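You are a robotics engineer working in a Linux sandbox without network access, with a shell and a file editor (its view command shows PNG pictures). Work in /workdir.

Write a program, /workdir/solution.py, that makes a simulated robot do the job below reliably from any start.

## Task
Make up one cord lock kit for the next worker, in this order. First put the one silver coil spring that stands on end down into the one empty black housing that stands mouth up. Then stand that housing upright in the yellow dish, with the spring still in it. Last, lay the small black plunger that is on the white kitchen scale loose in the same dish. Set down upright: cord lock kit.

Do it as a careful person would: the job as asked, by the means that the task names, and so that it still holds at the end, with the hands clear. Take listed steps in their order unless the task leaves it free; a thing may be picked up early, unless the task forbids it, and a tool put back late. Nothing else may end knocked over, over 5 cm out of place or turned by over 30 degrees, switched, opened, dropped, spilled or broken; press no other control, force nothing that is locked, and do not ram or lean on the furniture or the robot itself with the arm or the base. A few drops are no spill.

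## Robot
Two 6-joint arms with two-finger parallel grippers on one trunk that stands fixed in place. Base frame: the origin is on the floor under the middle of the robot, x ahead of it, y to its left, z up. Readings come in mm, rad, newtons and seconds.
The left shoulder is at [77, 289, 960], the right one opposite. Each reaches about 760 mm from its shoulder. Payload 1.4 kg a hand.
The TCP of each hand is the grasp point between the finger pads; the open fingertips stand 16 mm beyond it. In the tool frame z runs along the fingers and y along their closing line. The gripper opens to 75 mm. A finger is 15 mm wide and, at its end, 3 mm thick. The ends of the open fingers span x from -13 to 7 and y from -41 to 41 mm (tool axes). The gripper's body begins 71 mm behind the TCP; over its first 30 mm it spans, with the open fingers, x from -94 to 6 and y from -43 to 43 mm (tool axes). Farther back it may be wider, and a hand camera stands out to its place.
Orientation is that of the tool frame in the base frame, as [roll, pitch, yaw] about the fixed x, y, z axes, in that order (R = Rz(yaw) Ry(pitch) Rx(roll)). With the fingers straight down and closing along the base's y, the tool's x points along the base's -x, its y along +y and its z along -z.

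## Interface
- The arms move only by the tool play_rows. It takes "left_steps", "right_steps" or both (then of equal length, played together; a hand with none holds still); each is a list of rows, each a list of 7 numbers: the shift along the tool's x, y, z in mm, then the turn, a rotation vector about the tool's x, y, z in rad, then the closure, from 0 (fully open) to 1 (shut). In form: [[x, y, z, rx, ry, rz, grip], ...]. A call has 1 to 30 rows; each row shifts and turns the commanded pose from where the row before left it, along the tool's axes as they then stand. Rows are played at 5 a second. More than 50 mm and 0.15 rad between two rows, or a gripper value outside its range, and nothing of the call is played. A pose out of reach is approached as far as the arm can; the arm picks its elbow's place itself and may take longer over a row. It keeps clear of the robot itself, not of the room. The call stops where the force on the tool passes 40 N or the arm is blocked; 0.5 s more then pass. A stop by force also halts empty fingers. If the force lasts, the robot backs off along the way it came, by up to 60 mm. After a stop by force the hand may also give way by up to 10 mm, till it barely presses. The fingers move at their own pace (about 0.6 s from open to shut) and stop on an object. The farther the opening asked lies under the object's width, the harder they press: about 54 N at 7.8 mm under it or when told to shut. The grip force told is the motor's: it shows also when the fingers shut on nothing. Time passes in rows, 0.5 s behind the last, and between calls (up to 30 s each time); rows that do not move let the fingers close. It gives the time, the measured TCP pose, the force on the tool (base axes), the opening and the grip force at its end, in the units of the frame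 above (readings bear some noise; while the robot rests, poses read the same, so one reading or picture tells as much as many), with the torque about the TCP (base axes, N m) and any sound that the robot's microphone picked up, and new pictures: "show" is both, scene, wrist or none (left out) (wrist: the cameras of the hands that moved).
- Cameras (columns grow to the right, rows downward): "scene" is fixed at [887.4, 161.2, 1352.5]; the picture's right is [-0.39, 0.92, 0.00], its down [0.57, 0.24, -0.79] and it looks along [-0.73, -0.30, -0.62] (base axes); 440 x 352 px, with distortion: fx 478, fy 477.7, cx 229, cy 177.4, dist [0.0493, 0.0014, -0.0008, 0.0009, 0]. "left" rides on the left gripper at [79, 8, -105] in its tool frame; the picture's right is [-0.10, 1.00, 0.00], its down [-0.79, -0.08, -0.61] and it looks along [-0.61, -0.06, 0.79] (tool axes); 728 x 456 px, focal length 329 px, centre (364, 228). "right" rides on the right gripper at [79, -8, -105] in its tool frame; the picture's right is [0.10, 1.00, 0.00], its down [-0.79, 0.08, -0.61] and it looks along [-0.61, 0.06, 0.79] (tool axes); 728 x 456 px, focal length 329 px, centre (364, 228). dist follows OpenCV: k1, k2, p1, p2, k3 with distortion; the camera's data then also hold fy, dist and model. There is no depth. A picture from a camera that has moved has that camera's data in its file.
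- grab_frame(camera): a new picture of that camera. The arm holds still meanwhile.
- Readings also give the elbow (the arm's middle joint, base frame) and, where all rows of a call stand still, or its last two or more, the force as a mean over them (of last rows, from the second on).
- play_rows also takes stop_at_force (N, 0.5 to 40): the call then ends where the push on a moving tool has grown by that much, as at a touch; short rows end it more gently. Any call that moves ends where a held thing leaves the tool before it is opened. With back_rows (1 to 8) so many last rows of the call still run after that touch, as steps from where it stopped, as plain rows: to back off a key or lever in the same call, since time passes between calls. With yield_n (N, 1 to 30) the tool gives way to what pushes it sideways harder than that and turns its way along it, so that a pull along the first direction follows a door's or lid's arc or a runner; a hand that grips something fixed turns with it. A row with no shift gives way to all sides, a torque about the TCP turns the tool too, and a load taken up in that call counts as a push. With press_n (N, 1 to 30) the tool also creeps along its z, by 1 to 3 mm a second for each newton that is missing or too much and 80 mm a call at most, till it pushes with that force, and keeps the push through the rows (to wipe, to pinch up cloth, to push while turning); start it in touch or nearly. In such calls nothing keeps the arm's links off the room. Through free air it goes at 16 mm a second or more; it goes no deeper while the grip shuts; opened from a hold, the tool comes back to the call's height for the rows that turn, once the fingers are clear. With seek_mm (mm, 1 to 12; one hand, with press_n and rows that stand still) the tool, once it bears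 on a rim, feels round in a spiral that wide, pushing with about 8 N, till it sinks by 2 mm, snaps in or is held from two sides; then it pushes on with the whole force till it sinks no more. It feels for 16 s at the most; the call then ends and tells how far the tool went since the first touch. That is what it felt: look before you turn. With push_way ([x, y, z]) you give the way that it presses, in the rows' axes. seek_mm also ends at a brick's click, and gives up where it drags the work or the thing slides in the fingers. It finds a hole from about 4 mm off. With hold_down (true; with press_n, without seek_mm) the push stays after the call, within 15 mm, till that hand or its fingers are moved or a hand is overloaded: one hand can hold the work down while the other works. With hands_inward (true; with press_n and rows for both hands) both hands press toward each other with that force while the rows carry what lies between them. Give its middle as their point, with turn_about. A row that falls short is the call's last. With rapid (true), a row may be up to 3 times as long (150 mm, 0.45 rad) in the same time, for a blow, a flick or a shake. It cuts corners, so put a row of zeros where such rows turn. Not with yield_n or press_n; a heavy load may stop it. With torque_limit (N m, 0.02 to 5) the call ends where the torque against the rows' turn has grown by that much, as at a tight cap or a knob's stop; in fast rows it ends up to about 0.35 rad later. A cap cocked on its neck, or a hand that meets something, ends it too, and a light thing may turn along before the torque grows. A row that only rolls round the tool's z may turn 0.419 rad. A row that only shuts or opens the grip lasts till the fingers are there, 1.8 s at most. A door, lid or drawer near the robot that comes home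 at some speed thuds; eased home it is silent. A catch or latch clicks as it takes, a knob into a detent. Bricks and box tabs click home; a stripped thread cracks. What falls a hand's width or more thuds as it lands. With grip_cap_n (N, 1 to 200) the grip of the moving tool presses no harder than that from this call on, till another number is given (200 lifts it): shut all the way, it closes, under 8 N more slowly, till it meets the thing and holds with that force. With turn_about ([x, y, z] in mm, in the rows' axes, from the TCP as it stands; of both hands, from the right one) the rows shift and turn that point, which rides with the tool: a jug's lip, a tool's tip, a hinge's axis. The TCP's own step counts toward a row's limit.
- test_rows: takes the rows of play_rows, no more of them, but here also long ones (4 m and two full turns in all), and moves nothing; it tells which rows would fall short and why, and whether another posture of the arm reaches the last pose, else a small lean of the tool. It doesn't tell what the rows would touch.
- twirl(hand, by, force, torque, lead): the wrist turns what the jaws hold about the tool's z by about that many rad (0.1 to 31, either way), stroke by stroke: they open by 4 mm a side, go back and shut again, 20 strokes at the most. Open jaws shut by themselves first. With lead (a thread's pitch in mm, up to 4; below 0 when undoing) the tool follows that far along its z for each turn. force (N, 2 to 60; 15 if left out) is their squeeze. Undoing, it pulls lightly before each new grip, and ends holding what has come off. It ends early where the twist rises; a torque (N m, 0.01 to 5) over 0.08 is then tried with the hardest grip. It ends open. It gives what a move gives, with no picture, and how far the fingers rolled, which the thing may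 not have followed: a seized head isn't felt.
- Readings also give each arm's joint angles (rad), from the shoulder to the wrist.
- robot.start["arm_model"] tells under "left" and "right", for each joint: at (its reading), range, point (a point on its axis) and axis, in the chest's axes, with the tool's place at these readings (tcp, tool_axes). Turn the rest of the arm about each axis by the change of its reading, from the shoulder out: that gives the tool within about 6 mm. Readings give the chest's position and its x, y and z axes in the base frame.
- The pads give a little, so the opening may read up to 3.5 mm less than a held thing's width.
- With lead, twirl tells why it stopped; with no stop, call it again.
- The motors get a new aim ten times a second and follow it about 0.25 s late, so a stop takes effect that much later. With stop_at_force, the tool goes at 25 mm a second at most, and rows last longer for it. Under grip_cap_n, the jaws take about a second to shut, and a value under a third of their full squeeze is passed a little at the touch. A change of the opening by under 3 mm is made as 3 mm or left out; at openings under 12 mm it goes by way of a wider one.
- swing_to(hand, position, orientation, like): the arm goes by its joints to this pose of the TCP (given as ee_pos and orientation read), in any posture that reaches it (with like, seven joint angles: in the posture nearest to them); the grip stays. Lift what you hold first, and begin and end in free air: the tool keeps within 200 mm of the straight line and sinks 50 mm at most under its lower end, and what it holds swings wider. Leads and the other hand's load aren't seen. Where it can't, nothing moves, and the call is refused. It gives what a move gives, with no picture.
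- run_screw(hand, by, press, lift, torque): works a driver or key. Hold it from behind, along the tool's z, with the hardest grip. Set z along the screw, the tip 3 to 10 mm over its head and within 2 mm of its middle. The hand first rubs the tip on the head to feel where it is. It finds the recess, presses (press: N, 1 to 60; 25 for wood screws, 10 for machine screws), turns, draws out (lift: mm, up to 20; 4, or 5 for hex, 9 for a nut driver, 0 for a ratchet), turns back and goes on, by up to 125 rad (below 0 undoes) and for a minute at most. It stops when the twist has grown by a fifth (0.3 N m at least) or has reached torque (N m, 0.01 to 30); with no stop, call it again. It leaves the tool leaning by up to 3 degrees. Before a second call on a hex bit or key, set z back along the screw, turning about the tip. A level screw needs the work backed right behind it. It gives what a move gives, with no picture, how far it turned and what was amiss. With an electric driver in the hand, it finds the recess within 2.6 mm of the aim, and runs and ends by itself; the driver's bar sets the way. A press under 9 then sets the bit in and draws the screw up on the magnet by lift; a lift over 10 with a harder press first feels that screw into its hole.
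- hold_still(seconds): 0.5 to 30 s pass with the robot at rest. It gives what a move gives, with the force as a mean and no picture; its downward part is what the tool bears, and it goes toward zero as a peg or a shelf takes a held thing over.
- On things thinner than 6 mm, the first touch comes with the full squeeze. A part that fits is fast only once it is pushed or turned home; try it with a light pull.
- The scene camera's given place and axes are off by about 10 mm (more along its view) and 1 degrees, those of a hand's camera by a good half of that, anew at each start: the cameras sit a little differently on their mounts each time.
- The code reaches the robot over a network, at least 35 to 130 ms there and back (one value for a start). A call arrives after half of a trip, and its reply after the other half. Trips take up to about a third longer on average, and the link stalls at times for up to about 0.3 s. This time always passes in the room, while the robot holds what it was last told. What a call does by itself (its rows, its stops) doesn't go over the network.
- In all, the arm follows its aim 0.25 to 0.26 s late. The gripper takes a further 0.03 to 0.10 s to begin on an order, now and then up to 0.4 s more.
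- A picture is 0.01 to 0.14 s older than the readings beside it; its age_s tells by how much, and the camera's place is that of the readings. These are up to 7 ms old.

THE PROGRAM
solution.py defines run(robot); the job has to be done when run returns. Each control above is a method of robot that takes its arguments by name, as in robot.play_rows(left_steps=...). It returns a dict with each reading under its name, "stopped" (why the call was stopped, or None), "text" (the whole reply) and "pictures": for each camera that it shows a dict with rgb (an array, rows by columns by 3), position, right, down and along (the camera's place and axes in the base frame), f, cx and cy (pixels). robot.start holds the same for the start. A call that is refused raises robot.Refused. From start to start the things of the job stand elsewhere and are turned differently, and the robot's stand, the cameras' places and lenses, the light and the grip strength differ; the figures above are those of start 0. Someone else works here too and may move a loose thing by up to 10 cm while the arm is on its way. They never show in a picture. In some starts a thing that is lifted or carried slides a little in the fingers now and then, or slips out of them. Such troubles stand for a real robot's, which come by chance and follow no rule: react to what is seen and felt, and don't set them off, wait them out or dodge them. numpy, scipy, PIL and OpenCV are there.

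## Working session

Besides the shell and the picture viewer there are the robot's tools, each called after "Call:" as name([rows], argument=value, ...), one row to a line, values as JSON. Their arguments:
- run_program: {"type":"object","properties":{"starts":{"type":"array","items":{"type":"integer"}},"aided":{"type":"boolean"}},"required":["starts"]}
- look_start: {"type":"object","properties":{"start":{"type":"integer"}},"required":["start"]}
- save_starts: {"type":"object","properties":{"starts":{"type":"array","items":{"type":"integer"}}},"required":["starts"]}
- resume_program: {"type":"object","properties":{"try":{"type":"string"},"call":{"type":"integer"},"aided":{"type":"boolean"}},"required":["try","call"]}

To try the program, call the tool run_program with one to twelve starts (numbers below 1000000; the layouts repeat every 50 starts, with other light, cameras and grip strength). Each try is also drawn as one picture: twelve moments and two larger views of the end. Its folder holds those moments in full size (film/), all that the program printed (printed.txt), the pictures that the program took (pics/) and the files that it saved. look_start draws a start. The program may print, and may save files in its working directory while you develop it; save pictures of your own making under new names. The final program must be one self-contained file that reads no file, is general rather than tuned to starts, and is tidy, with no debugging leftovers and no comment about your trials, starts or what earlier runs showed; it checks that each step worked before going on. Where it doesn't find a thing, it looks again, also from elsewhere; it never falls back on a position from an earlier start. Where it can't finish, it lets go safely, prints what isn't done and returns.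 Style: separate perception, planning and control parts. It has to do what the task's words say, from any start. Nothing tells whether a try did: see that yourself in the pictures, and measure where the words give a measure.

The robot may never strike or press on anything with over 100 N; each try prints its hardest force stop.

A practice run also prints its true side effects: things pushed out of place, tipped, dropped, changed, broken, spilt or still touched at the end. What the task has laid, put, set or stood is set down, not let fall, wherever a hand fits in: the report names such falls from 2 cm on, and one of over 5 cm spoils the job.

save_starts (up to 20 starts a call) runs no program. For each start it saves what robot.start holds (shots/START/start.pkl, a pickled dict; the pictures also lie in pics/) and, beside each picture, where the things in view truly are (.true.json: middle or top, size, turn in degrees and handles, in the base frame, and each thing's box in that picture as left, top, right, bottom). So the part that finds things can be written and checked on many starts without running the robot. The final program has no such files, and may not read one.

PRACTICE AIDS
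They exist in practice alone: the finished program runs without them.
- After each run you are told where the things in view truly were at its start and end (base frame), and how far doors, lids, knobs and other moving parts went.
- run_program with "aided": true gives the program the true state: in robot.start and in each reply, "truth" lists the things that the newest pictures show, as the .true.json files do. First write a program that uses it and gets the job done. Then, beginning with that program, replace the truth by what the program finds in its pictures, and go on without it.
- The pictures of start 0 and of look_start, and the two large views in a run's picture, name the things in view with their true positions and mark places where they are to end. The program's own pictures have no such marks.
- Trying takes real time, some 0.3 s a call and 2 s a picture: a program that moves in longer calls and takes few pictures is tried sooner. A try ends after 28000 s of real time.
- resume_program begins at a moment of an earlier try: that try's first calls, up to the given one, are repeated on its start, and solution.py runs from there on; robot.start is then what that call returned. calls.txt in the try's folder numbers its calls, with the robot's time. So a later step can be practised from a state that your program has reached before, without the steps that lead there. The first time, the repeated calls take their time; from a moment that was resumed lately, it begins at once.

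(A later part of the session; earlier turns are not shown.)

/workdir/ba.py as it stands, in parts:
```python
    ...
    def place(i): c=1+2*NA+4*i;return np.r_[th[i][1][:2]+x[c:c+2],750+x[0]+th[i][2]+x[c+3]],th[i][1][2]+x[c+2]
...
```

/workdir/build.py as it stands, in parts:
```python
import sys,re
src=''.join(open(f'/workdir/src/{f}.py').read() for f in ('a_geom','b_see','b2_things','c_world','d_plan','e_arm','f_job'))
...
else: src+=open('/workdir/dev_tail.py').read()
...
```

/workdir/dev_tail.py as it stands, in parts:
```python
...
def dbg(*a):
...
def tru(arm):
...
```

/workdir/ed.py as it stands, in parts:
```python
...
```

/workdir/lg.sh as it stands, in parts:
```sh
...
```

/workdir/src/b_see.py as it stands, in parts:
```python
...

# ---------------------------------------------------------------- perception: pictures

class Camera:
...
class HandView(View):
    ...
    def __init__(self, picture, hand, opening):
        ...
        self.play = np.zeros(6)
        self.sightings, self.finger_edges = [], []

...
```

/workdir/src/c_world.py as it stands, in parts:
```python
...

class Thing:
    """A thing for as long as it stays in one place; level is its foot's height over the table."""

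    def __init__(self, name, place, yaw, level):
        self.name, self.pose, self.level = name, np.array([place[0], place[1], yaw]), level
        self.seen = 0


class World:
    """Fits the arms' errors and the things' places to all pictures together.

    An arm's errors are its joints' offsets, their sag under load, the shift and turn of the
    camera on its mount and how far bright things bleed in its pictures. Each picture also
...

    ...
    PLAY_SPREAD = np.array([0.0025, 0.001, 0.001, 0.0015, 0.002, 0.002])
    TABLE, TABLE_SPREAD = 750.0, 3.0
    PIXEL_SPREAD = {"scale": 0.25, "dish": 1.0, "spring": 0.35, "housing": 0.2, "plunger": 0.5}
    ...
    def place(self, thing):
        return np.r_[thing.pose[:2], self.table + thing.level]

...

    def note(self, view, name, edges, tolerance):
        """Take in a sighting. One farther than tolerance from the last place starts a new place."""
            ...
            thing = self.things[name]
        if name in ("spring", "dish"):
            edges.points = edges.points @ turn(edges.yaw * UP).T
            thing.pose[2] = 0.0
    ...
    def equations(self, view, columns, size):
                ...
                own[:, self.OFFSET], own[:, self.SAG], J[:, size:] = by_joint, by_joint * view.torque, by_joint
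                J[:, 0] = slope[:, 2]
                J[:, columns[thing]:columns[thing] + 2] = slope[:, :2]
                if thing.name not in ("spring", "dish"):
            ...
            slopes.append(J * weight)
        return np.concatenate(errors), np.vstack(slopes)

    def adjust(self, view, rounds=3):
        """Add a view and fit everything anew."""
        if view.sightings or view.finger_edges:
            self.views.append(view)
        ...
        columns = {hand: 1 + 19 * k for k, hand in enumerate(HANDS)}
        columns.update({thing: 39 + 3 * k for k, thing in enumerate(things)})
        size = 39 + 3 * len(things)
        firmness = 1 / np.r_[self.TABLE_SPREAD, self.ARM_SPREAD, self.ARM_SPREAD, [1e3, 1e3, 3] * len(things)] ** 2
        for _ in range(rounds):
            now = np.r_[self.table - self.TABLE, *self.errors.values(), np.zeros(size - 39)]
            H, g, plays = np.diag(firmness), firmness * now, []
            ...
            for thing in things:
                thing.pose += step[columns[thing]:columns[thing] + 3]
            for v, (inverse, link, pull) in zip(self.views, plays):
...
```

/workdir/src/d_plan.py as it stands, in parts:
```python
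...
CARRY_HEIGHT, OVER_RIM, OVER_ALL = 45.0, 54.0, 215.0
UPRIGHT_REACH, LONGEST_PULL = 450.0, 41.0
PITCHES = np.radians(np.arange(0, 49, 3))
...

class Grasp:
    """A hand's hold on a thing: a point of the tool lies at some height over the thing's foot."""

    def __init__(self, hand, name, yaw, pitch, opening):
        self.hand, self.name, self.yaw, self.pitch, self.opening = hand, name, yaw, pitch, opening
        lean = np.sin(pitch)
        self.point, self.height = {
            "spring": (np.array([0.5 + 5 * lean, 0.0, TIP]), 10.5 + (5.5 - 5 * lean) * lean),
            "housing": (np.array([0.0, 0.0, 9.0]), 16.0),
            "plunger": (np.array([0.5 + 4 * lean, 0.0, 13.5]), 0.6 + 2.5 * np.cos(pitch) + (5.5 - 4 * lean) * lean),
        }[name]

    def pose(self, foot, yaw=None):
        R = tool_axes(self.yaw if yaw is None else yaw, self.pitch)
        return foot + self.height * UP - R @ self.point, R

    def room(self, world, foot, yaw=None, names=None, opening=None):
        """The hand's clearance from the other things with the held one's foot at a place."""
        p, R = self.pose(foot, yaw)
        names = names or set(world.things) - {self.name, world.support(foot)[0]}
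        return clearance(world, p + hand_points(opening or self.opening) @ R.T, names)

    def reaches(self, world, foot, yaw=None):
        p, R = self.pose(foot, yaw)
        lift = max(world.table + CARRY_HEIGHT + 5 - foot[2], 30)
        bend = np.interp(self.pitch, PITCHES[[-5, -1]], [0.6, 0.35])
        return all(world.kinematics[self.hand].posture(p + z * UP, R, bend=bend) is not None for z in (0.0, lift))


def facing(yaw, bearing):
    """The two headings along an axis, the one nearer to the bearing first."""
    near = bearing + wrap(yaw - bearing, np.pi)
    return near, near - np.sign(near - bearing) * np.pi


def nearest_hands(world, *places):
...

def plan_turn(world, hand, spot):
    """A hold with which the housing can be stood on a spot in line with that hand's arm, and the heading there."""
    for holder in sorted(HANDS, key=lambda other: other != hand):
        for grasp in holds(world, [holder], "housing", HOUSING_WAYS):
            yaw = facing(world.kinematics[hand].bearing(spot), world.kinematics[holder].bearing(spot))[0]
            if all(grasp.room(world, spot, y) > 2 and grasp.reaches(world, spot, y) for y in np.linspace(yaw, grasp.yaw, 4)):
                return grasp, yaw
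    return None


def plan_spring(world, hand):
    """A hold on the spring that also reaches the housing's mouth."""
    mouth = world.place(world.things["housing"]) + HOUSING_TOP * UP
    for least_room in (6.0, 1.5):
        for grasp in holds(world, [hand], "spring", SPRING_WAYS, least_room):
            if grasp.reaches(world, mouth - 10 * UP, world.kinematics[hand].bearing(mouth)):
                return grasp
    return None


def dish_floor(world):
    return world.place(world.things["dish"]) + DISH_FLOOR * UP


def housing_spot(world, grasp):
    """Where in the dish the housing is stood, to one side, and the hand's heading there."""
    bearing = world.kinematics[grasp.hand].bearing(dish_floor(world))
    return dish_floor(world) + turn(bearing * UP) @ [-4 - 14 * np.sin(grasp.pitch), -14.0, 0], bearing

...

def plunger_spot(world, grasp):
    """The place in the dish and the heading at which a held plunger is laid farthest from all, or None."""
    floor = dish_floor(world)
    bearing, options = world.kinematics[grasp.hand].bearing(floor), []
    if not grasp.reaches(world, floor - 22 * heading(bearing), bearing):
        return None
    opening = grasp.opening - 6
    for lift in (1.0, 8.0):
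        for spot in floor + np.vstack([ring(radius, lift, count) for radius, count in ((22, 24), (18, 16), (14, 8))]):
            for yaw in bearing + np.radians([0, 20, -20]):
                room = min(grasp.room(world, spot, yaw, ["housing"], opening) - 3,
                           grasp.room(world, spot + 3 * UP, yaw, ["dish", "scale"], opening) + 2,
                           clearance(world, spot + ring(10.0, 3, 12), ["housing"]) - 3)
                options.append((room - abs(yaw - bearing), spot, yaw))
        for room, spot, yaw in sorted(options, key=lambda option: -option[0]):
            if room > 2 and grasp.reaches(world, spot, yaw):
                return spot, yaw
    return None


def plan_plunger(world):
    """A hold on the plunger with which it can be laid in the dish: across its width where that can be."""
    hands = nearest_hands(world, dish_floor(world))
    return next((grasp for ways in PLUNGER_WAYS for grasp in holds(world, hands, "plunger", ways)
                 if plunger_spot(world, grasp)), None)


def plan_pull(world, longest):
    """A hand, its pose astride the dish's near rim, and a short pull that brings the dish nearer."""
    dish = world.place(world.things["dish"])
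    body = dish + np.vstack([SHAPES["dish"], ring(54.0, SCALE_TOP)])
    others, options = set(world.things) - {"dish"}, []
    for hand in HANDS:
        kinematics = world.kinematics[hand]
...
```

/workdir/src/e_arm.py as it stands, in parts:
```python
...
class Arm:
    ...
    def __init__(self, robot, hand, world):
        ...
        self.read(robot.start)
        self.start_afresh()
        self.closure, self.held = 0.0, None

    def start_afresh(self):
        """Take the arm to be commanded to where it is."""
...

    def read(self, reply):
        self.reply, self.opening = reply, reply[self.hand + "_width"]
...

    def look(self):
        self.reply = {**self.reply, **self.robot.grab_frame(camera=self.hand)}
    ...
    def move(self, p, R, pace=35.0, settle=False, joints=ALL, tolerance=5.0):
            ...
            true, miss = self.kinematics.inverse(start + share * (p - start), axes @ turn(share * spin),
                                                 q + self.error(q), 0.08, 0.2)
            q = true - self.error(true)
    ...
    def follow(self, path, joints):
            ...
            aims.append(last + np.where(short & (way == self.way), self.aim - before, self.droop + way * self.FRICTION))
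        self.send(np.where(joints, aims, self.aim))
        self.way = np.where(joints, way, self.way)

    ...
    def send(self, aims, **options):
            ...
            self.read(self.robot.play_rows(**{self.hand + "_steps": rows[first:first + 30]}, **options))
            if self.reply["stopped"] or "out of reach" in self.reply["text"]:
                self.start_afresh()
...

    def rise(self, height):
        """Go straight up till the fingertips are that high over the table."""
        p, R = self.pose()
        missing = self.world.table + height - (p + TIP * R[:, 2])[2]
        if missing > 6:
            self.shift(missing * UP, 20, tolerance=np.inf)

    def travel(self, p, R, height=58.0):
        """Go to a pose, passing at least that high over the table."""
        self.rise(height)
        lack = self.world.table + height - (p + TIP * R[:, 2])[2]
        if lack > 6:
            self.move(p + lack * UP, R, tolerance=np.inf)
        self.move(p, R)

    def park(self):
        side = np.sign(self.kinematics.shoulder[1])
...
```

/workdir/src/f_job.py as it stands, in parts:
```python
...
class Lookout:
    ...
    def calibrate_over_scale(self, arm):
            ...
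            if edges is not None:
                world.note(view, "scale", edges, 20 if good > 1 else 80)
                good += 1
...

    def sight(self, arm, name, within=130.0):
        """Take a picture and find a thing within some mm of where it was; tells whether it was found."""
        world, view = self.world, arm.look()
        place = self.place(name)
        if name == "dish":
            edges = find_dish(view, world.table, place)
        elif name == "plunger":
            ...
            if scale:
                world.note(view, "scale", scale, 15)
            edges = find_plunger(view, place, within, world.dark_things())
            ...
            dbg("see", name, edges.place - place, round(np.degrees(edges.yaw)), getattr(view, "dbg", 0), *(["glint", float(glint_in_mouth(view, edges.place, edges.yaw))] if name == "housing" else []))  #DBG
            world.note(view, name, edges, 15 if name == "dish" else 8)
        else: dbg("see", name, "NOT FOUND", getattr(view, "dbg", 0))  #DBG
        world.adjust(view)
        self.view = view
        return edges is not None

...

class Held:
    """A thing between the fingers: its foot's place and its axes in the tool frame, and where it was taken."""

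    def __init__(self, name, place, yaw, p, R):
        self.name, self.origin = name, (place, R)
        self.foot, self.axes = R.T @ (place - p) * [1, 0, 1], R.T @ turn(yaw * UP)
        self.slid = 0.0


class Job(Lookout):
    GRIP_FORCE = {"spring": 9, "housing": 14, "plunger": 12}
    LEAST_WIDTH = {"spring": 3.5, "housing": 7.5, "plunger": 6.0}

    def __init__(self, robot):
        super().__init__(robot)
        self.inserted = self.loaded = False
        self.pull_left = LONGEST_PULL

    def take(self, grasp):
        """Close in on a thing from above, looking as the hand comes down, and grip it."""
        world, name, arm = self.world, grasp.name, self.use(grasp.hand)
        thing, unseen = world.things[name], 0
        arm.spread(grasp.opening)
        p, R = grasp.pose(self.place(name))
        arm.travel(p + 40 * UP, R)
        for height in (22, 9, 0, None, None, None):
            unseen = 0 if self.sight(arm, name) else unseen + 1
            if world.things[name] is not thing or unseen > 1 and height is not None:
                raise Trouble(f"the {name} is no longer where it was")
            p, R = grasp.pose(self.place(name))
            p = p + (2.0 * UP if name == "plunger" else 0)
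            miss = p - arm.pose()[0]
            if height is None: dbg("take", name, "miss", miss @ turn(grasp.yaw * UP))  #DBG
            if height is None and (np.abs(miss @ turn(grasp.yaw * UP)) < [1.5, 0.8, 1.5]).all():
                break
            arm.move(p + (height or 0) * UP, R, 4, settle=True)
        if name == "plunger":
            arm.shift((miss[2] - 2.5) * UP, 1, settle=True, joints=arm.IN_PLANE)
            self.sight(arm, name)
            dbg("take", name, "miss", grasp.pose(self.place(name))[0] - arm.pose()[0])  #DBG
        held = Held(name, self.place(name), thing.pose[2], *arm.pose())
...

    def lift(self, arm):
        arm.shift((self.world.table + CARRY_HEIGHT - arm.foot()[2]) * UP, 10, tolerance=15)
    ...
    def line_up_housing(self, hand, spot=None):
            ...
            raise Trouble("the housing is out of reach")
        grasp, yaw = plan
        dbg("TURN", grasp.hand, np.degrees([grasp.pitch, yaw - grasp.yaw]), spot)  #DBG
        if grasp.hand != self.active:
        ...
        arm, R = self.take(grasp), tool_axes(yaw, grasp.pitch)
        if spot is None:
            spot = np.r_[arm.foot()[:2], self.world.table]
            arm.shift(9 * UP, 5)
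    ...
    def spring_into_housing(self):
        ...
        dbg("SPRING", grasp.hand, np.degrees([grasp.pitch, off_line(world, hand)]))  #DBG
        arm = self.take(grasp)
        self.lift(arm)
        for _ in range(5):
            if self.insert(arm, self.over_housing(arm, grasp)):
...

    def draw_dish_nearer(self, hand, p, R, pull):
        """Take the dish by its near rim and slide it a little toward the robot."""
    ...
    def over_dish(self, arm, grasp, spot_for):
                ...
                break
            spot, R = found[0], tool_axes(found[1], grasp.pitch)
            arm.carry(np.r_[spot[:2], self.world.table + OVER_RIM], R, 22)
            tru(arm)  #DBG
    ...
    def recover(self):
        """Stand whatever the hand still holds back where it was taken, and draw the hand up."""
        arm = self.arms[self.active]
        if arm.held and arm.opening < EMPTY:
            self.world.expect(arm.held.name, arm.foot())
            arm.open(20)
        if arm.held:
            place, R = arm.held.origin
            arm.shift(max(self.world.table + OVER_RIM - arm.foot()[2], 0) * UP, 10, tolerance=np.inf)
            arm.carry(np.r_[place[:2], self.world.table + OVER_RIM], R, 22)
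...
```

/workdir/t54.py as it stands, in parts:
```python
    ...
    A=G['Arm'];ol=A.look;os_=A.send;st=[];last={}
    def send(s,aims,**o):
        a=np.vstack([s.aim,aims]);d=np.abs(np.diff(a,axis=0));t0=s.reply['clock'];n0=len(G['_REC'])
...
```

```bash
cd /workdir && cat e7.py; ls runs | tail -30; ./lg.sh $(ls runs | grep ^024 | head -1) 0 400 | grep -iE "touch|press|force" | head -40
```

```text
def run(robot):
    def pic(tag):
        p=robot.grab_frame(camera='left')['pictures']['left'];rgb=p['rgb'].astype(float)
        m=(np.minimum(rgb[...,0],rgb[...,1])-rgb[...,2]>60);ys,xs=np.nonzero(m)
        print(tag,'yellow at %.1f %.1f'%(xs.mean(),ys.mean()),np.round(p['position'],1),np.round(p['along'],4)*100,p['age_s'])
    pic('first');pic('second');pic('third')
    r=robot.hold_still(seconds=0.5);print(r['left_ee_pos'],r['left_joint angles']);pic('held')
    r=robot.hold_still(seconds=2);print(r['left_ee_pos'],r['left_joint angles']);pic('held2')
    r=robot.play_rows(left_steps=[[0,0,0,0,0,0,.467]]);print(r['left_ee_pos'],r['left_joint angles']);pic('zero')
    r=robot.play_rows(left_steps=[[0,0,3,0,0,0,.467],[0,0,-3,0,0,0,.467],[0,0,0,0,0,0,.467]]);print(r['left_ee_pos'],r['left_joint angles']);pic('wiggle')
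017_start8
018_start1
018_start12
018_start16
018_start8
019_start1
019_start12
019_start16
019_start8
020_start1
020_start12
020_start16
020_start8
021_start1
021_start14
021_start16
021_start17
021_start19
021_start22
021_start23
021_start27
022_start1
022_start16
022_start19
022_start8
023_start16
023_start19
023_start2
023_start27
024_start17
```

```bash
cd /workdir && cat replay.py t51.py t55.py t60.py; ls e*.py
```

```text
import pickle,sys,cv2,numpy as np,subprocess
def load(run):
    S,R=pickle.load(open(run+'/rec.pkl','rb'))
    return S,R
def unpack(c):
    c=dict(c);c['pictures']={k:dict(p,rgb=cv2.imdecode(p['rgb'],1)) for k,p in c['pictures'].items()};return c
class End(BaseException): pass
class Fake:
    Refused=ValueError
    def __init__(s,run,stop=None): s.start,s.R=load(run);s.i=0;s.stop=stop
    def __getattr__(s,name):
        def call(**kw):
            if s.i>=len(s.R) or s.R[s.i][0]!=name or (s.stop and s.i>=s.stop): raise End()
            s.i+=1;return unpack(s.R[s.i-1][2])
        return call
def replay(run,stop=None,src='/workdir/solution.py'):
    """returns (globals, job) after playing the recorded replies"""
    G={};exec(compile(open(src).read(),'solution.py','exec'),G)
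    jobs=[];J=G['Job'];init=J.__init__
    def ini(s,*a): jobs.append(s);init(s,*a)
    J.__init__=ini
    try: G['_main'](G['_Rec'](Fake(run,stop)))
    except End: pass
    return G,jobs[0]
def views(run):
    """(call number, hand, merged reply) of each picture"""
    S,R=load(run);last=S
    for i,(n,kw,c) in enumerate(R):
        if n=='grab_frame': yield i+1,kw['camera'],{**last,**unpack(c)}
        else: last=c
from replay import *
import re,glob
ims=[]
for run in sys.argv[1:]:
    L=open(f'runs/{run}/dbg.txt').read();V={i:(h,r) for i,h,r in views('runs/'+run)}
    for g,f in re.findall(r'\[(\d+)\] PRE (\d)',L):
        g=int(g);o=int([x for x in re.findall(r'\[(\d+)\] OPENED',L) if int(x)>g][0])
        for i in (g,g+2,o):
            h,r=V[i];rgb=r['pictures'][h]['rgb'];cx,cy,w,k=364,198,18,4
            im=cv2.resize(np.ascontiguousarray(rgb[cy-24:cy+24,cx-w:cx+w,::-1]),None,fx=k,fy=k,interpolation=cv2.INTER_CUBIC)
            for y in range(0,208,20): cv2.line(im,(0,y),(20,y),(0,255,0),1)
            cv2.putText(im,f'{i} f{f}',(22,14),0,.45,(0,255,255),1); ims.append(im)
while len(ims)%9: ims.append(0*ims[0])
cv2.imwrite('m.png',np.vstack([np.hstack(ims[i:i+9]) for i in range(0,len(ims),9)]))
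import re,glob,numpy as np
from replay import load
np.set_printoptions(suppress=True,precision=2,linewidth=200)
rows=[]
for run in sorted(glob.glob('runs/01[4-7]_*')+glob.glob('runs/021_*')):
    try: L=open(run+'/dbg.txt').read()
    except: continue
    S,R=load(run);E=[];sl=[]
    g=re.search(r'\[(\d+)\] gripped spring +(\S+) (\S+) \[(.*)\]',L)
    if not g: continue
    for m in re.finditer(r'\[(\d+)\] aim \[([^\]]*)\]',L):
        i=int(m[1]);a=np.array(m[2].split(),float)
        if a[2]<1 or i>int(g[1])+45: continue
        c=R[i-1][2];T={t['name']:t for t in c['truth']};h=R[i-1][1]['camera']
        if 'coil spring' not in T or 'cord lock housing with spring' not in T: continue
        Hh=T['cord lock housing with spring']
        if Hh['tilt']>1: continue
        d=np.array(T['coil spring']['centre'])-Hh['centre'];o=np.array(c['pictures'][h]['along'])*[1,1,0];o/=np.linalg.norm(o)
        E.append([d@o-a[0],d[2]-20.5-a[2],T['coil spring']['tilt']])
        s=re.search(r'\[%d\] +slide (\S+)'%i,L)
        if s and s[1]!='None': sl.append(float(s[1]))
    if E: print(run[5:],len(E),np.mean(E,0),'slide',np.round(np.mean(sl),1) if sl else None,g[4]);rows.append([*np.mean(E,0),np.mean(sl) if sl else np.nan])
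rows=np.array(rows);print(np.nanmean(rows,0),np.nanstd(rows,0))
from replay import *
import re
ims=[]
for run in sys.argv[1:]:
    L=open(f'runs/{run}/dbg.txt').read();A=[(int(m[1]),np.array(m[2].split(),float)) for m in re.finditer(r'\[(\d+)\] aim \[([^\]]*)\]',L)]
    k=next(i for i,a in enumerate(A) if a[1][2]<1);calls=[a[0] for a in A[k-1:k+2]];calls.append(calls[-1]+2)
    V={i:(h,r) for i,h,r in views('runs/'+run)}
    for i in calls:
        if i not in V: ims.append(0*ims[0]);continue
        h,r=V[i];rgb=r['pictures'][h]['rgb'];cx,cy,k=364,186,3
        im=cv2.resize((255*(rgb[cy-40:cy+44,cx-27:cx+27,::-1]/255.)**.5).astype(np.uint8),None,fx=k,fy=k,interpolation=cv2.INTER_CUBIC)
        cv2.putText(im,f'{run[9:]} {i}',(2,14),0,.45,(0,255,255),1); ims.append(im)
while len(ims)%8: ims.append(0*ims[0])
cv2.imwrite('m.png',np.vstack([np.hstack(ims[i:i+8]) for i in range(0,len(ims),8)]))
e1.py
e2.py
e3.py
e4.py
e5.py
e6.py
e7.py
ed.py
exp_base.py
```

```bash
cd /workdir && cat e5.py; echo ------; cat e6.py; echo; grep -hE "TOUCH|PRESS" runs/022_start1/dbg.txt runs/022_start19/dbg.txt | head -30; cat runs/022_start1/printed.txt | head; grep -hE "PRE|POST|OPENED" runs/023_start16/dbg.txt | head -20
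```

```text
def run(robot):
    W=World(robot.start);rs=np.random.RandomState(2);out=[]
    arms={h:Arm(robot,h,W) for h in HANDS}
    arms['left'].park()
    for h in HANDS[:1]:
        a=arms[h];K=a.kinematics;sg=1 if h=='left' else -1
        for dist,pitch in((330,0),(390,0),(440,0)):
            b=-sg*.45;p=np.r_[K.shoulder[:2],0]+dist*heading(b)+[0,0,805];R=tool_axes(b,np.radians(pitch))
            a.move(p+20*UP,R);a.move(p,R,4,True);a.move(p+3*UP,R,4,True);a.move(p,R,4,True)
            d0=a.droop.copy()
            J=K.jacobian(a.joints);Jp=np.array([heading(b)@J[:3,1:4],J[2,1:4],(R[:,1])@J[3:,1:4]])
            dbg(dist,Jp)
            for rep in range(6):
              for m,(js,n) in enumerate((((0,1,2),1),((0,1,2),2),((0,1,2),5),((0,2),1),((0,2),2),((0,2),5),((0,),2))):
                a.move(p+np.r_[rs.uniform(-1,1,2),0],R,4,True)
                p0,R0=a.pose();q0=a.joints.copy();a0=a.aim.copy()
                dq=np.zeros(6);js=np.array(js)
                if len(js)==3: dq[1:4]=np.linalg.solve(Jp,[0,-9,0])
                elif len(js)==2: dq[1+js]=np.linalg.solve(Jp[:2][:,js],[0,-9])
                else: dq[1]=-9/Jp[1,0]
                a.send([np.where(dq!=0,q0+d0+np.sign(dq)*a.FRICTION+dq*(k+1)/n,a0) for k in range(n)])
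                e=(a.pose()[0]-p0)@turn(b*UP);out.append([sg,dist,m,rep,*e,*q0,*a0,*a.joints,*a.aim,*dq])
        a.park()
    np.save('e5.npy',np.array(out))
------
def run(robot):
    job=Job(robot);W=job.world;rs=np.random.RandomState(2);out=[]
    a=job.activate('right');K=a.kinematics;sg=-1
    PITCH=np.array([0,0,0,1,0,0],bool)
    for dist in (330,420):
        b=-sg*.45;p=np.r_[K.shoulder[:2],0]+dist*heading(b)+[0,0,865];R=tool_axes(b,0)
        a.move(p+20*UP,R);a.move(p,R,4,True);a.move(p+3*UP,R,4,True);a.move(p,R,4,True)
        for rep in range(5):
          for m in range(2):
            a.move(p+np.r_[rs.uniform(-1,1,2),0],R,4,True)
            a.shift(-12*UP,2.0,joints=a.IN_PLANE)
            for k in range(3):
                want=rs.choice([-1,1])*rs.uniform(.6,1.8);p0=a.pose()[0];q0=a.joints.copy();a0=a.aim.copy()
                if m==0: a.shift(want*heading(b),2.0,settle=True,joints=a.IN_PLANE)
                else:
                    lever=K.jacobian(a.joints)[:3,3]@heading(b)
                    a.settle([a.joints+PITCH*want/lever],PITCH)
                e=(a.pose()[0]-p0)@turn(b*UP);out.append([dist,m,k,want,*e,*q0,*a0,*a.joints,*a.aim])
    np.save('e6.npy',np.array(out))
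    a.park()
    job.locate('spring');hand=job.active
    grasp=next(holds(W,[hand],'spring',SPRING_WAYS[:1],1.0),None) or next(holds(W,[hand],'spring',SPRING_WAYS,1.0))
    class Stop(Exception): pass
    g0=Arm.grip
    for force in (9,5,3,9,5,3,9,5):
        def grip(s,f):
            dbg('PRE',force)
            g0(s,force);s.look();tru(s);dbg('POST',force,s.opening,s.reply[s.hand+'_finger_force'])
            if force<9:
                g0(s,9);s.look();tru(s);dbg('POST9',force,s.opening,s.reply[s.hand+'_finger_force'])
        Arm.grip=grip
        sp=W.things['spring']
        arm=job.take(grasp)
        place=arm.foot()
        arm.open(18);arm.look();tru(arm);dbg('OPENED')
        W.expect('spring',place)
        arm.shift(25*UP,6)
        job.sight(arm,'spring')

[146] PRE 9
[148] POST 9 5.10 12.00
[150] OPENED
[163] PRE 5
[165] POST 5 5.40 7.90
[167] POST9 5 5.40 8.50
[169] OPENED
[182] PRE 3
[184] POST 3 5.40 8.00
[186] POST9 3 5.40 7.40
[188] OPENED
[200] PRE 9
[202] POST 9 5.10 12.50
[204] OPENED
[217] PRE 5
[219] POST 5 5.10 9.40
[221] POST9 5 5.10 9.30
[223] OPENED
[238] PRE 3
[240] POST 3 5.40 7.20
```

```bash
cd /workdir && cp -r src src_021 && cat > p1.py <<'EOF'
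from ed import *
# ---- world
cut('c_world','class Thing:','class World:','''class Thing:
    """A thing for as long as it stays in one place; level is its foot's height over the table.

    Its pose is x, y, yaw and by how much higher the table is there for the hand that has felt it.
    """

    def __init__(self, name, place, yaw, level):
        self.name, self.pose, self.level = name, np.array([place[0], place[1], yaw, 0.0]), level
        self.seen, self.felt_by = 0, None


''')
sub('c_world','self.table + thing.level]','self.table + thing.level + thing.pose[3]]')
cut('c_world','    def note(','        if name in ("spring", "dish"):\n            edges.points','''    def note(self, view, name, edges):
        """Take in a sighting. One that is too far from the last place to be an error starts a new place."""
        thing, sight = self.things.get(name), view.camera.p - edges.place
        tolerance = (4 + 0.03 * np.linalg.norm(sight)) / max(unit(sight)[2], 0.5)
        if name == "scale" and thing.seen < 2:
            tolerance = 80
        if (thing is None or not thing.seen or thing.felt_by not in (None, view.hand)
                or np.linalg.norm(edges.place[:2] - thing.pose[:2]) > tolerance
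                or name not in ("spring", "dish") and abs(wrap(edges.yaw - thing.pose[2], np.pi)) > 0.25):
            self.expect(name, edges.place, edges.yaw)
            thing = self.things[name]
''')
sub('c_world','''                J[:, 0] = slope[:, 2]
''','''                J[:, 0] = J[:, columns[thing] + 3] = slope[:, 2]
''')
sub('c_world','''        return np.concatenate(errors), np.vstack(slopes)
''','''        if view.bears_beside:
            tip, J = lowest_tip(*view.tool, view.opening), np.zeros((1, size + 6))
            own, by_joint = J[:, arm:arm + 19], np.cross(joint_axes, tip - joint_points)[:, 2]
            own[:, self.OFFSET], own[:, self.SAG], J[:, size:] = by_joint, by_joint * view.torque, by_joint
            J[:, 0] = J[:, columns[view.bears_beside] + 3] = -1
            errors.append([(tip - self.place(view.bears_beside))[2] / self.TOUCH_SPREAD])
            slopes.append(J / self.TOUCH_SPREAD)
        return np.concatenate(errors), np.vstack(slopes)
''')
sub('c_world','TABLE, TABLE_SPREAD = 750.0, 3.0','TABLE, TABLE_SPREAD, TOUCH_SPREAD = 750.0, 3.0, 0.2')
sub('c_world','if view.sightings or view.finger_edges:','if view.sightings or view.finger_edges or view.bears_beside:')
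sub('c_world','''        columns.update({thing: 39 + 3 * k for k, thing in enumerate(things)})
        size = 39 + 3 * len(things)
        firmness = 1 / np.r_[self.TABLE_SPREAD, self.ARM_SPREAD, self.ARM_SPREAD, [1e3, 1e3, 3] * len(things)] ** 2
''','''        columns.update({thing: 39 + 4 * k for k, thing in enumerate(things)})
        size = 39 + 4 * len(things)
        spreads = [[1e3, 1e3, 3, 10 if thing.felt_by else 1e-3] for thing in things]
        firmness = 1 / np.concatenate([[self.TABLE_SPREAD], self.ARM_SPREAD, self.ARM_SPREAD, *spreads]) ** 2
''')
sub('c_world','now = np.r_[self.table - self.TABLE, *self.errors.values(), np.zeros(size - 39)]','now = np.concatenate([[self.table - self.TABLE], *self.errors.values(), np.zeros(size - 39)])')
sub('c_world','step[columns[thing]:columns[thing] + 3]','step[columns[thing]:columns[thing] + 4]')
sub('b_see','self.sightings, self.finger_edges = [], []','self.sightings, self.finger_edges, self.bears_beside = [], [], None')
sub('b_see','''# ---------------------------------------------------------------- perception: pictures
''','''def lowest_tip(p, R, opening):
    corners = p + np.vstack([finger(FINGER_END[:3], side, opening) for side in (-1, 1)]) @ R.T
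    return corners[corners[:, 2].argmin()]


# ---------------------------------------------------------------- perception: pictures
''')

# ---- planning
cut('d_plan','class Grasp:','def facing(','''class Grasp:
    """A hand's hold on a thing: the hand's axes, and the place of the thing's foot in the tool frame."""

    def __init__(self, hand, name, yaw, pitch, opening):
        self.hand, self.name, self.yaw, self.pitch, self.opening = hand, name, yaw, pitch, opening
        lean = np.sin(pitch)
        point, height = {
            "spring": ([0.5 + 5 * lean, 0.0, TIP], SPRING_HOLD + (5.5 - 5 * lean) * lean),
            "housing": ([0.0, 0.0, 9.0], 16.0),
            "plunger": ([0.5 + 4 * lean, 0.0, 13.5], 0.6 + 2.5 * np.cos(pitch) + (5.5 - 4 * lean) * lean),
        }[name]
        self.axes = self.turned(yaw)
        self.foot = point - height * self.axes[2]

    def turned(self, yaw):
        return tool_axes(yaw, self.pitch)

    def pose(self, foot, R=None):
        R = self.axes if R is None else R
        return foot - R @ self.foot, R

    def room(self, world, foot, R=None, names=None, opening=None):
        """The hand's clearance from the other things with the held one's foot at a place."""
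        p, R = self.pose(foot, R)
        names = names or set(world.things) - {self.name, world.support(foot)[0]}
        return clearance(world, p + hand_points(opening or self.opening) @ R.T, names)

    def reaches(self, world, foot, R=None):
        p, R = self.pose(foot, R)
        lift = max(world.table + CARRY_HEIGHT + 5 - foot[2], 30)
        bend = np.interp(np.arccos(min(-R[2, 2], 1)), PITCHES[[-5, -1]], [0.6, 0.35])
        return all(world.kinematics[self.hand].posture(p + z * UP, R, bend=bend) is not None for z in (0.0, lift))


''')
sub('d_plan','UPRIGHT_REACH, LONGEST_PULL = 450.0, 41.0','UPRIGHT_REACH, LONGEST_PULL, SPRING_HOLD = 450.0, 41.0, 11.5')
cut('d_plan','def plan_turn(','def dish_floor(','''def plan_turn(world, hand, spot):
    """A hold with which the housing can be stood on a spot in line with that hand's arm, and the hand's axes there."""
    for holder in sorted(HANDS, key=lambda other: other != hand):
        for grasp in holds(world, [holder], "housing", HOUSING_WAYS):
            yaw = facing(world.kinematics[hand].bearing(spot), world.kinematics[holder].bearing(spot))[0]
            if all(grasp.room(world, spot, R) > 2 and grasp.reaches(world, spot, R)
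                   for R in map(grasp.turned, np.linspace(yaw, grasp.yaw, 4))):
                return grasp, grasp.turned(yaw)
    return None


def plan_spring(world, hand):
    """A hold on the spring that also reaches the housing's mouth."""
    mouth = world.place(world.things["housing"]) + HOUSING_TOP * UP
    for least_room in (6.0, 1.5):
        for grasp in holds(world, [hand], "spring", SPRING_WAYS, least_room):
            if grasp.reaches(world, mouth - 10 * UP, grasp.turned(world.kinematics[hand].bearing(mouth))):
                return grasp
    return None


def along_housing(world, hand):
    """The heading of the housing's long side that points away from that hand's shoulder."""
    return world.kinematics[hand].bearing(world.things["housing"].pose) + off_line(world, hand)


''')
sub('d_plan','''to one side, and the hand's heading there."""''','''to one side, and the hand's axes there."""''')
sub('d_plan','-14.0, 0], bearing','-14.0, 0], grasp.turned(bearing)')
cut('d_plan','def plunger_spot(','def plan_pull(','''def plunger_spot(world, grasp):
    """The place in the dish, farthest from all, where a held plunger is laid and the hand's axes there, or None."""
    floor = dish_floor(world)
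    bearing, opening = world.kinematics[grasp.hand].bearing(floor), grasp.opening - 6
    pitches = [pitch for pitch in PITCHES[PITCHES >= grasp.pitch]
               if grasp.reaches(world, floor - 22 * heading(bearing), tool_axes(bearing, pitch))]
    for lift in (1.0, 8.0):
        for pitch in pitches[:5]:
            height, options = lift + PLUNGER_LENGTH / 2 * np.sin(pitch - grasp.pitch), []
            for spot in floor + np.vstack([ring(radius, height, count) for radius, count in ((22, 24), (18, 16), (14, 8))]):
                for swing in np.radians([0, 20, -20]):
                    R = tool_axes(bearing + swing, pitch)
                    room = min(grasp.room(world, spot, R, ["housing"], opening) - 3,
                               grasp.room(world, spot + 3 * UP, R, ["dish", "scale"], opening) + 2,
                               clearance(world, spot + ring(10.0, 3, 12), ["housing"]) - 3)
                    options.append((room - abs(swing), spot, R))
            for room, spot, R in sorted(options, key=lambda option: -option[0]):
                if room > (5 if lift < 2 and pitch < pitches[:5][-1] else 2) and grasp.reaches(world, spot, R):
                    return spot, R
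    return None


def plan_plunger(world):
    """A hold on the plunger with which it can be laid in the dish: across its width where that can be."""
    for ways in PLUNGER_WAYS:
        for hand in nearest_hands(world, dish_floor(world)):
            grasp = next(holds(world, [hand], "plunger", ways), None)
            if grasp and plunger_spot(world, grasp):
                return grasp
    return None


''')

# ---- arm
sub('e_arm','''        self.closure, self.held = 0.0, None
''','''        self.closure, self.held, self.stopped = 0.0, None, False
''')
sub('e_arm','''        self.start_afresh()
        self.closure''','''        self.way, self.settled = np.zeros((2, 6))
        self.take_aim()
        self.closure''')
cut('e_arm','    def start_afresh(','    def read(','''    def take_aim(self):
        """Take the arm to be commanded to where it rests."""
        self.aim = self.joints + self.droop
        self.command = self.kinematics.forward(self.aim)

    def regain(self):
        """After a stop, go up a little and find out anew where the arm is commanded to."""
        droop, self.stopped = self.droop, False
        self.shift(20 * UP, 5, settle=True, tolerance=np.inf)
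        self.droop = droop
        self.take_aim()

''')
sub('e_arm','''                self.start_afresh()
                raise''','''                self.take_aim()
                self.stopped = True
                raise''')
sub('e_arm','q + self.error(q), 0.08, 0.2)','q + self.error(q), 0.08, 0.3)')
sub('e_arm','''        self.send(np.where(joints, aims, self.aim))
        self.way = np.where(joints, way, self.way)''','''        self.send(np.where(joints, aims, self.aim), rest=4)
        self.way = np.where(joints, way, self.way)''')
cut('e_arm','    def send(','            if self.reply["stopped"]','''    def send(self, aims, rest=1, **options):
        rows = []
        for aim in aims:
            shift, spin = self.step_to(aim)
            parts = 1 + int(max(np.linalg.norm(shift) / 46, np.linalg.norm(spin) / 0.14, np.abs(aim - self.aim).max() / 0.15))
            rows += [self.row_to(q) for q in np.linspace(self.aim, aim, parts + 1)[1:]]
            self.aim = aim
        rows += [[0.0] * 6 + [self.closure]] * rest
        for end in range((len(rows) - 1) % 30 + 1, len(rows) + 1, 30):
            self.read(self.robot.play_rows(**{self.hand + "_steps": rows[max(end - 30, 0):end]}, **options))
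''')
sub('e_arm','''    def look(self):''','''    def tip(self):
        """Where the lowest corner of the fingertips is."""
        return lowest_tip(*self.pose(), self.opening)

    def look(self):''')
cut('e_arm','    def rise(','    def park(','''    def rise(self, height):
        """Go straight up till the fingertips are that high over the table."""
        missing = self.world.table + height - self.tip()[2]
        if missing > 6:
            self.shift(missing * UP, 20, tolerance=np.inf)

    def travel(self, p, R, height=58.0):
        """Go to a pose, passing at least that high over the table."""
        self.rise(height)
        lack = self.world.table + height - (p + TIP * R[:, 2])[2]
        if lack > 6:
            self.move(p + lack * UP, R, tolerance=np.inf)
        self.move(p, R)

''')

# ---- job
sub('f_job','world.note(view, "scale", edges, 20 if good > 1 else 80)','world.note(view, "scale", edges)')
sub('f_job','world.note(view, "scale", scale, 15)','world.note(view, "scale", scale)')
sub('f_job','world.note(view, name, edges, 15 if name == "dish" else 8)','world.note(view, name, edges)')
sub('f_job','def sight(self, arm, name, within=130.0):','def sight(self, arm, name, within=130.0, bearing=False):')
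sub('f_job','''        world.adjust(view)
        self.view = view
''','''        if bearing and world.things[name].seen:
            view.bears_beside, world.things[name].felt_by = world.things[name], arm.hand
        world.adjust(view)
        self.view = view
''')
sub('f_job','''tells whether it was found."""
        world, view = self.world, arm.look()''','''tells whether it was found.

        With bearing, the fingertips bear on the table beside it.
        """
        world, view = self.world, arm.look()''')
cut('f_job','class Held:','    def lift(','''class Held:
    """A thing between the fingers: its foot's place and its axes in the tool frame, and where it was taken."""

    def __init__(self, name, place, yaw, p, R):
        self.name, self.origin = name, (place, R)
        self.foot, self.axes = R.T @ (place - p) * [1, 0, 1], R.T @ turn(yaw * UP)
        self.shown_off = None


class Job(Lookout):
    GRIP_FORCE = {"spring": 7, "housing": 14, "plunger": 12}
    HELD_WIDTH = {"spring": (3.5, 7.5), "housing": (7.5, 13.5), "plunger": (6.0, 22.0)}

    def __init__(self, robot):
        super().__init__(robot)
        self.inserted = self.loaded = False
        self.pull_left = LONGEST_PULL

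    def watch(self, arm, thing, bearing=False):
        """Look at a thing that should not have moved; tells whether it was seen."""
        seen = self.sight(arm, thing.name, bearing=bearing)
        if self.world.things[thing.name] is not thing:
            raise Trouble(f"the {thing.name} is no longer where it was")
        return seen

    def straddle(self, grasp, heights):
        """Bring the open fingers down astride a thing through these heights over the hold, looking on the way."""
        arm, thing, unseen = self.use(grasp.hand), self.world.things[grasp.name], 0
        arm.spread(grasp.opening)
        p, R = grasp.pose(self.world.place(thing))
        arm.travel(p + 40 * UP, R)
        for height in heights:
            unseen = 0 if self.watch(arm, thing) else unseen + 1
            if unseen > 1:
                raise Trouble(f"the {thing.name} is no longer in view")
            arm.move(*grasp.pose(self.world.place(thing) + height * UP), 4, settle=True)
        return arm

    def feel_table(self, arm, grasp):
        """Lower the fingers astride a thing till they touch the table, to know how high it is there."""
        world, thing = self.world, self.world.things[grasp.name]
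        foot = world.place(thing)
        if grasp.room(world, foot - (arm.tip() - foot)[2] * UP) < 1.5:
            return
        for depth in (6, 12):
            arm.shift((foot[2] - depth - arm.tip()[2]) * UP, 2.0, joints=arm.IN_PLANE)
            dbg("feel", grasp.name, (arm.tip() - foot)[2], np.array(arm.reply[arm.hand + "_contact_force"]))  #DBG
            if (arm.tip() - foot)[2] > 3.5 - depth:
                self.watch(arm, thing, bearing=True)
                dbg("felt", thing.pose[3], world.table, world.place(thing) - foot)  #DBG
                break
        for other in (world.things["spring"], world.things["housing"]):
            if not other.felt_by:
                other.pose[3] = thing.pose[3]

    def take(self, grasp):
        """Close in on a thing and grip it."""
        world, name, thing = self.world, grasp.name, self.world.things[grasp.name]
        over = 2.0 if name == "plunger" else 0.0
        arm = self.straddle(grasp, (22, 9, over))
        if name == "spring" and not thing.felt_by:
            self.feel_table(arm, grasp)
            arm.move(*grasp.pose(self.place(name)), 4, settle=True)
        for slack in np.linspace(1, 1.8, 8):
            self.watch(arm, thing)
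            p, R = grasp.pose(self.place(name) + over * UP)
            miss = (p - arm.pose()[0]) @ turn(grasp.yaw * UP)
            dbg("take", name, "miss", miss)  #DBG
            if (np.abs(miss) < slack * np.array([1.2, 0.8, 0.7] if name == "spring" else [1.5, 0.8, 1.5])).all():
                break
            arm.move(p, R, 4, settle=True)
        else:
            raise Trouble(f"the fingers did not come to rest at the {name}")
        if name == "plunger":
            arm.shift((miss[2] - 2.5) * UP, 1, settle=True, joints=arm.IN_PLANE)
            self.watch(arm, thing)
            dbg("take", name, "miss", grasp.pose(self.place(name))[0] - arm.pose()[0])  #DBG
        held = Held(name, self.place(name), thing.pose[2], *arm.pose())
        tru(arm)  #DBG
        arm.grip(self.GRIP_FORCE[name])
        dbg("gripped", name, arm.opening, arm.reply[arm.hand + "_finger_force"], held.foot)  #DBG
        least, most = self.HELD_WIDTH[name]
        if not least < arm.opening < most or name == "spring" and not self.spring_stayed(arm, held):
            arm.open(grasp.opening)
            world.expect(name, self.place(name), thing.pose[2])
            raise Trouble(f"the grip did not get the {name} right")
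        arm.held = held
        del world.things[name]
        return arm

    def spring_stayed(self, arm, held):
        """Whether the closing fingers have left the spring where it stood."""
        before = spring_slide(self.view, held.foot, held.axes)
        held.shown_off = spring_slide(arm.look(), held.foot, held.axes)
        dbg("stayed", before, held.shown_off); tru(arm)  #DBG
        return None in (before, held.shown_off) or abs(held.shown_off - before) < 2.2

''')
cut('f_job','        grasp, yaw = plan\n','        if spot is None:\n','''        grasp, R = plan
        dbg("TURN", grasp.hand, np.degrees([grasp.pitch, off_line(self.world, hand)]), spot)  #DBG
        if grasp.hand != self.active:
            self.locate("housing", grasp.hand)
        arm = self.take(grasp)
''')
cut('f_job','        arm = self.take(grasp)\n        self.lift(arm)\n        for _ in range(5):','    def draw_dish_nearer(','''        beside = Grasp(hand, "housing", along_housing(world, hand), grasp.pitch, HOUSING_WAYS[0][1])
        if not world.things["housing"].felt_by and beside.room(world, self.place("housing")) > 3:
            self.feel_table(self.straddle(beside, (20, 0)), beside)
            self.arms[hand].shift(30 * UP, 8)
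        arm = self.take(grasp)
        self.lift(arm)
        for _ in range(5):
            if self.insert(arm, self.over_housing(arm, grasp)):
                self.inserted = True
                world.expect("housing", self.place("housing"), world.things["housing"].pose[2])
                return
        raise Trouble("the spring did not go into the housing")

    def over_housing(self, arm, grasp):
        """Carry the held spring to over the housing, wherever that now is; gives the hand's axes."""
        world = self.world
        for _ in range(3):
            housing, R = world.things["housing"], grasp.turned(along_housing(world, arm.hand))
            arm.carry(np.r_[housing.pose[:2], world.table + CARRY_HEIGHT], R, 22)
            if not self.sight(arm, "housing"):
                self.locate("housing", arm.hand)
            elif world.things["housing"] is housing:
                return R
            world.things["housing"].pose[3] = housing.pose[3]
        raise Trouble("the housing doesn't stay in view")

    def hover(self, arm, R):
        """Bring the held spring to rest right over the mouth; tells whether it got there."""
        housing = self.world.things["housing"]
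        seen = housing.seen
        arm.carry(self.place("housing") + (HOUSING_TOP + 12) * UP, R, 4, settle=True)
        for slack in np.linspace(1, 2, 16):
            along, across, height = self.aim_spring(arm)
            if not 3.5 < height < 8.5 or abs(along) > 0.6 * slack or abs(across) > 1.5:
                arm.carry(self.place("housing") + (HOUSING_TOP + 6) * UP, R, 4, settle=True)
            elif abs(across) > 0.2 * slack:
                arm.sidestep(across)
            else:
                return self.world.things["housing"] is housing and housing.seen > seen
        return False

    def insert(self, arm, R):
        """Lower the held spring into the mouth and past the ledge in it, and let go; tells whether it went in."""
        ready = self.hover(arm, R)
        along, _, height = self.spring_offset(arm)
        for _ in range(3 if ready else 0):
            arm.shift(-(height + 5) * UP, 2.0, joints=arm.IN_PLANE)
            along, _, height = self.aim_spring(arm)
            if height < -3.2 or abs(along) > 2.3:
                break
        outward = heading(arm.kinematics.bearing(arm.foot()))
        for aside in (0, 0, 1, -1, 0) if height < -3.2 else ():
            for depth in (5.5, 10.5) if height < -6.5 or aside else (10.5,):
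                arm.shift((aside - along) * outward - (height + depth) * UP, 2.0, settle=True, joints=arm.IN_PLANE)
                along, _, height = self.aim_spring(arm)
            if height < -9.4 and abs(along) < 2.0:
                arm.open(15)
                arm.look(); tru(arm)  #DBG
                arm.shift(30 * UP, 8)
                return True
        arm.shift((12 - height) * UP, 3)
        return False

    def spring_offset(self, arm):
        """The held spring's foot from the mouth: how far beyond it, to its right and over it."""
        R, off = arm.pose()[1], arm.foot() - self.place("housing") - HOUSING_TOP * UP
        return -off @ unit(R[:, 0] * [1, 1, 0]), -off @ unit(R[:, 1] * [1, 1, 0]), off[2]

    def aim_spring(self, arm):
        """Look at the held spring and the mouth beyond it; gives the spring's offset."""
        world, view, held = self.world, arm.look(), arm.held
        if self.spring_offset(arm)[2] > 3:
            slide = spring_slide(view, held.foot, held.axes)
            dbg("  slide", slide, held.shown_off)  #DBG
        mask = np.zeros(view.grey.shape, np.uint8)
        fill_hull(mask, view.tool_camera.project(held.foot + SHAPES["spring"] @ held.axes.T))
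        clear = view.clear * (1 - cv2.dilate(mask, disc(3)))
        edges = trace_mouth(view, self.place("housing"), world.things["housing"].pose[2], clear)
        dbg("  mouth", None if edges is None else (edges.place - self.place("housing"), len(edges.points)))  #DBG
        if edges is not None:
            world.note(view, "housing", edges)
        world.adjust(view)
        dbg("aim", np.array(self.spring_offset(arm))); tru(arm)  #DBG
        return self.spring_offset(arm)

''')
sub('f_job','''            spot, R = found[0], tool_axes(found[1], grasp.pitch)
''','''            spot, R = found
''')
sub('f_job','''        arm = self.arms[self.active]
        if arm.held and arm.opening < EMPTY:
            self.world.expect(arm.held.name, arm.foot())
            arm.open(20)
''','''        arm = self.arms[self.active]
        if arm.held and arm.opening < EMPTY:
            self.world.expect(arm.held.name, arm.foot())
            arm.open(20)
        if arm.stopped:
            arm.regain()
''')
EOF
python p1.py && python build.py && python -c "import solution" && cat t9.py
```

```text
from lib import *
D=lambda a:int(round(np.degrees(a)))
for s in range(35):
    S=shot(s);T=truth(s);W=World(S);t0=time.time()
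    sc=T['kitchen scale'];syaw=np.radians(sc['yaw']-90)
    W.expect('scale',ctr(sc),syaw);W.expect('dish',ctr(T['yellow dish']));W.expect('spring',ctr(T['coil spring']))
    h=T['cord lock housing with spring'];W.expect('housing',ctr(h),np.radians(h['yaw']))
    pl=T['cord lock plunger'];W.expect('plunger',ctr(pl),np.radians(pl['yaw']-90))
    P=lambda n:W.place(W.things[n])
    out='%2d'%s
    try:
        hand=nearest_hands(W,P('spring'),P('housing'))[0]
        far=W.kinematics[hand].distance(P('housing'))>UPRIGHT_REACH or not plan_spring(W,hand);spot=(work_spots(W,hand)[0] if far else P('housing'))
        if far: out+=' MOVE %s'%(spot-P('housing'))[:2].round()
        if far or abs(off_line(W,hand))>0.18:
            g,y=plan_turn(W,hand,spot);W.things['housing'].pose[:2]=spot[:2];out+=' T %s p%2d by%4d'%(g.hand[0],D(g.pitch),D(y-g.yaw));W.things['housing'].pose[2]=y
        else: out+=' '*15
        g=plan_spring(W,hand)
        out+=' S %s p%2d room %3.0f'%(hand[0],D(g.pitch),g.room(W,P('spring')));del W.things['spring']
        if not any(serves_dish(W,h,PITCHES[-2]) for h in HANDS):
            h,p,R,by=plan_pull(W,41.);W.things['dish'].pose[:2]+=by[:2];out+=' PULL %s %s %d'%(h[0],by[:2].round(),D(np.arccos(-R[2,2])))
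        hands=nearest_hands(W,P('dish'))
        g=plan_housing(W,hands)
        if g is None:
            g,y=plan_turn(W,hands[0],P('housing'));out+=' T %s p%2d by%4d'%(g.hand[0],D(g.pitch),D(y-g.yaw));W.things['housing'].pose[2]=y
            g=plan_housing(W,hands)
        d,yaw=housing_spot(W,g)
        out+=' | H %s p%2d off %4d room %3.0f %3.0f'%(g.hand[0],D(g.pitch),D(g.yaw-W.kinematics[g.hand].bearing(P('housing'))),g.room(W,P('housing')),g.room(W,d,yaw,['scale','dish']))
        W.expect('housing',d,yaw)
        g=plan_plunger(W);sp,y=plunger_spot(W,g)
        out+=' | P %s p%2d o%d off %4d sep %.0f'%(g.hand[0],D(g.pitch),g.opening,D(g.yaw-W.kinematics[g.hand].bearing(P('plunger'))),np.linalg.norm(sp-d))
    except (TypeError,AttributeError) as e: out+=' FAIL'
    print(out,'%.1fs'%(time.time()-t0))
```

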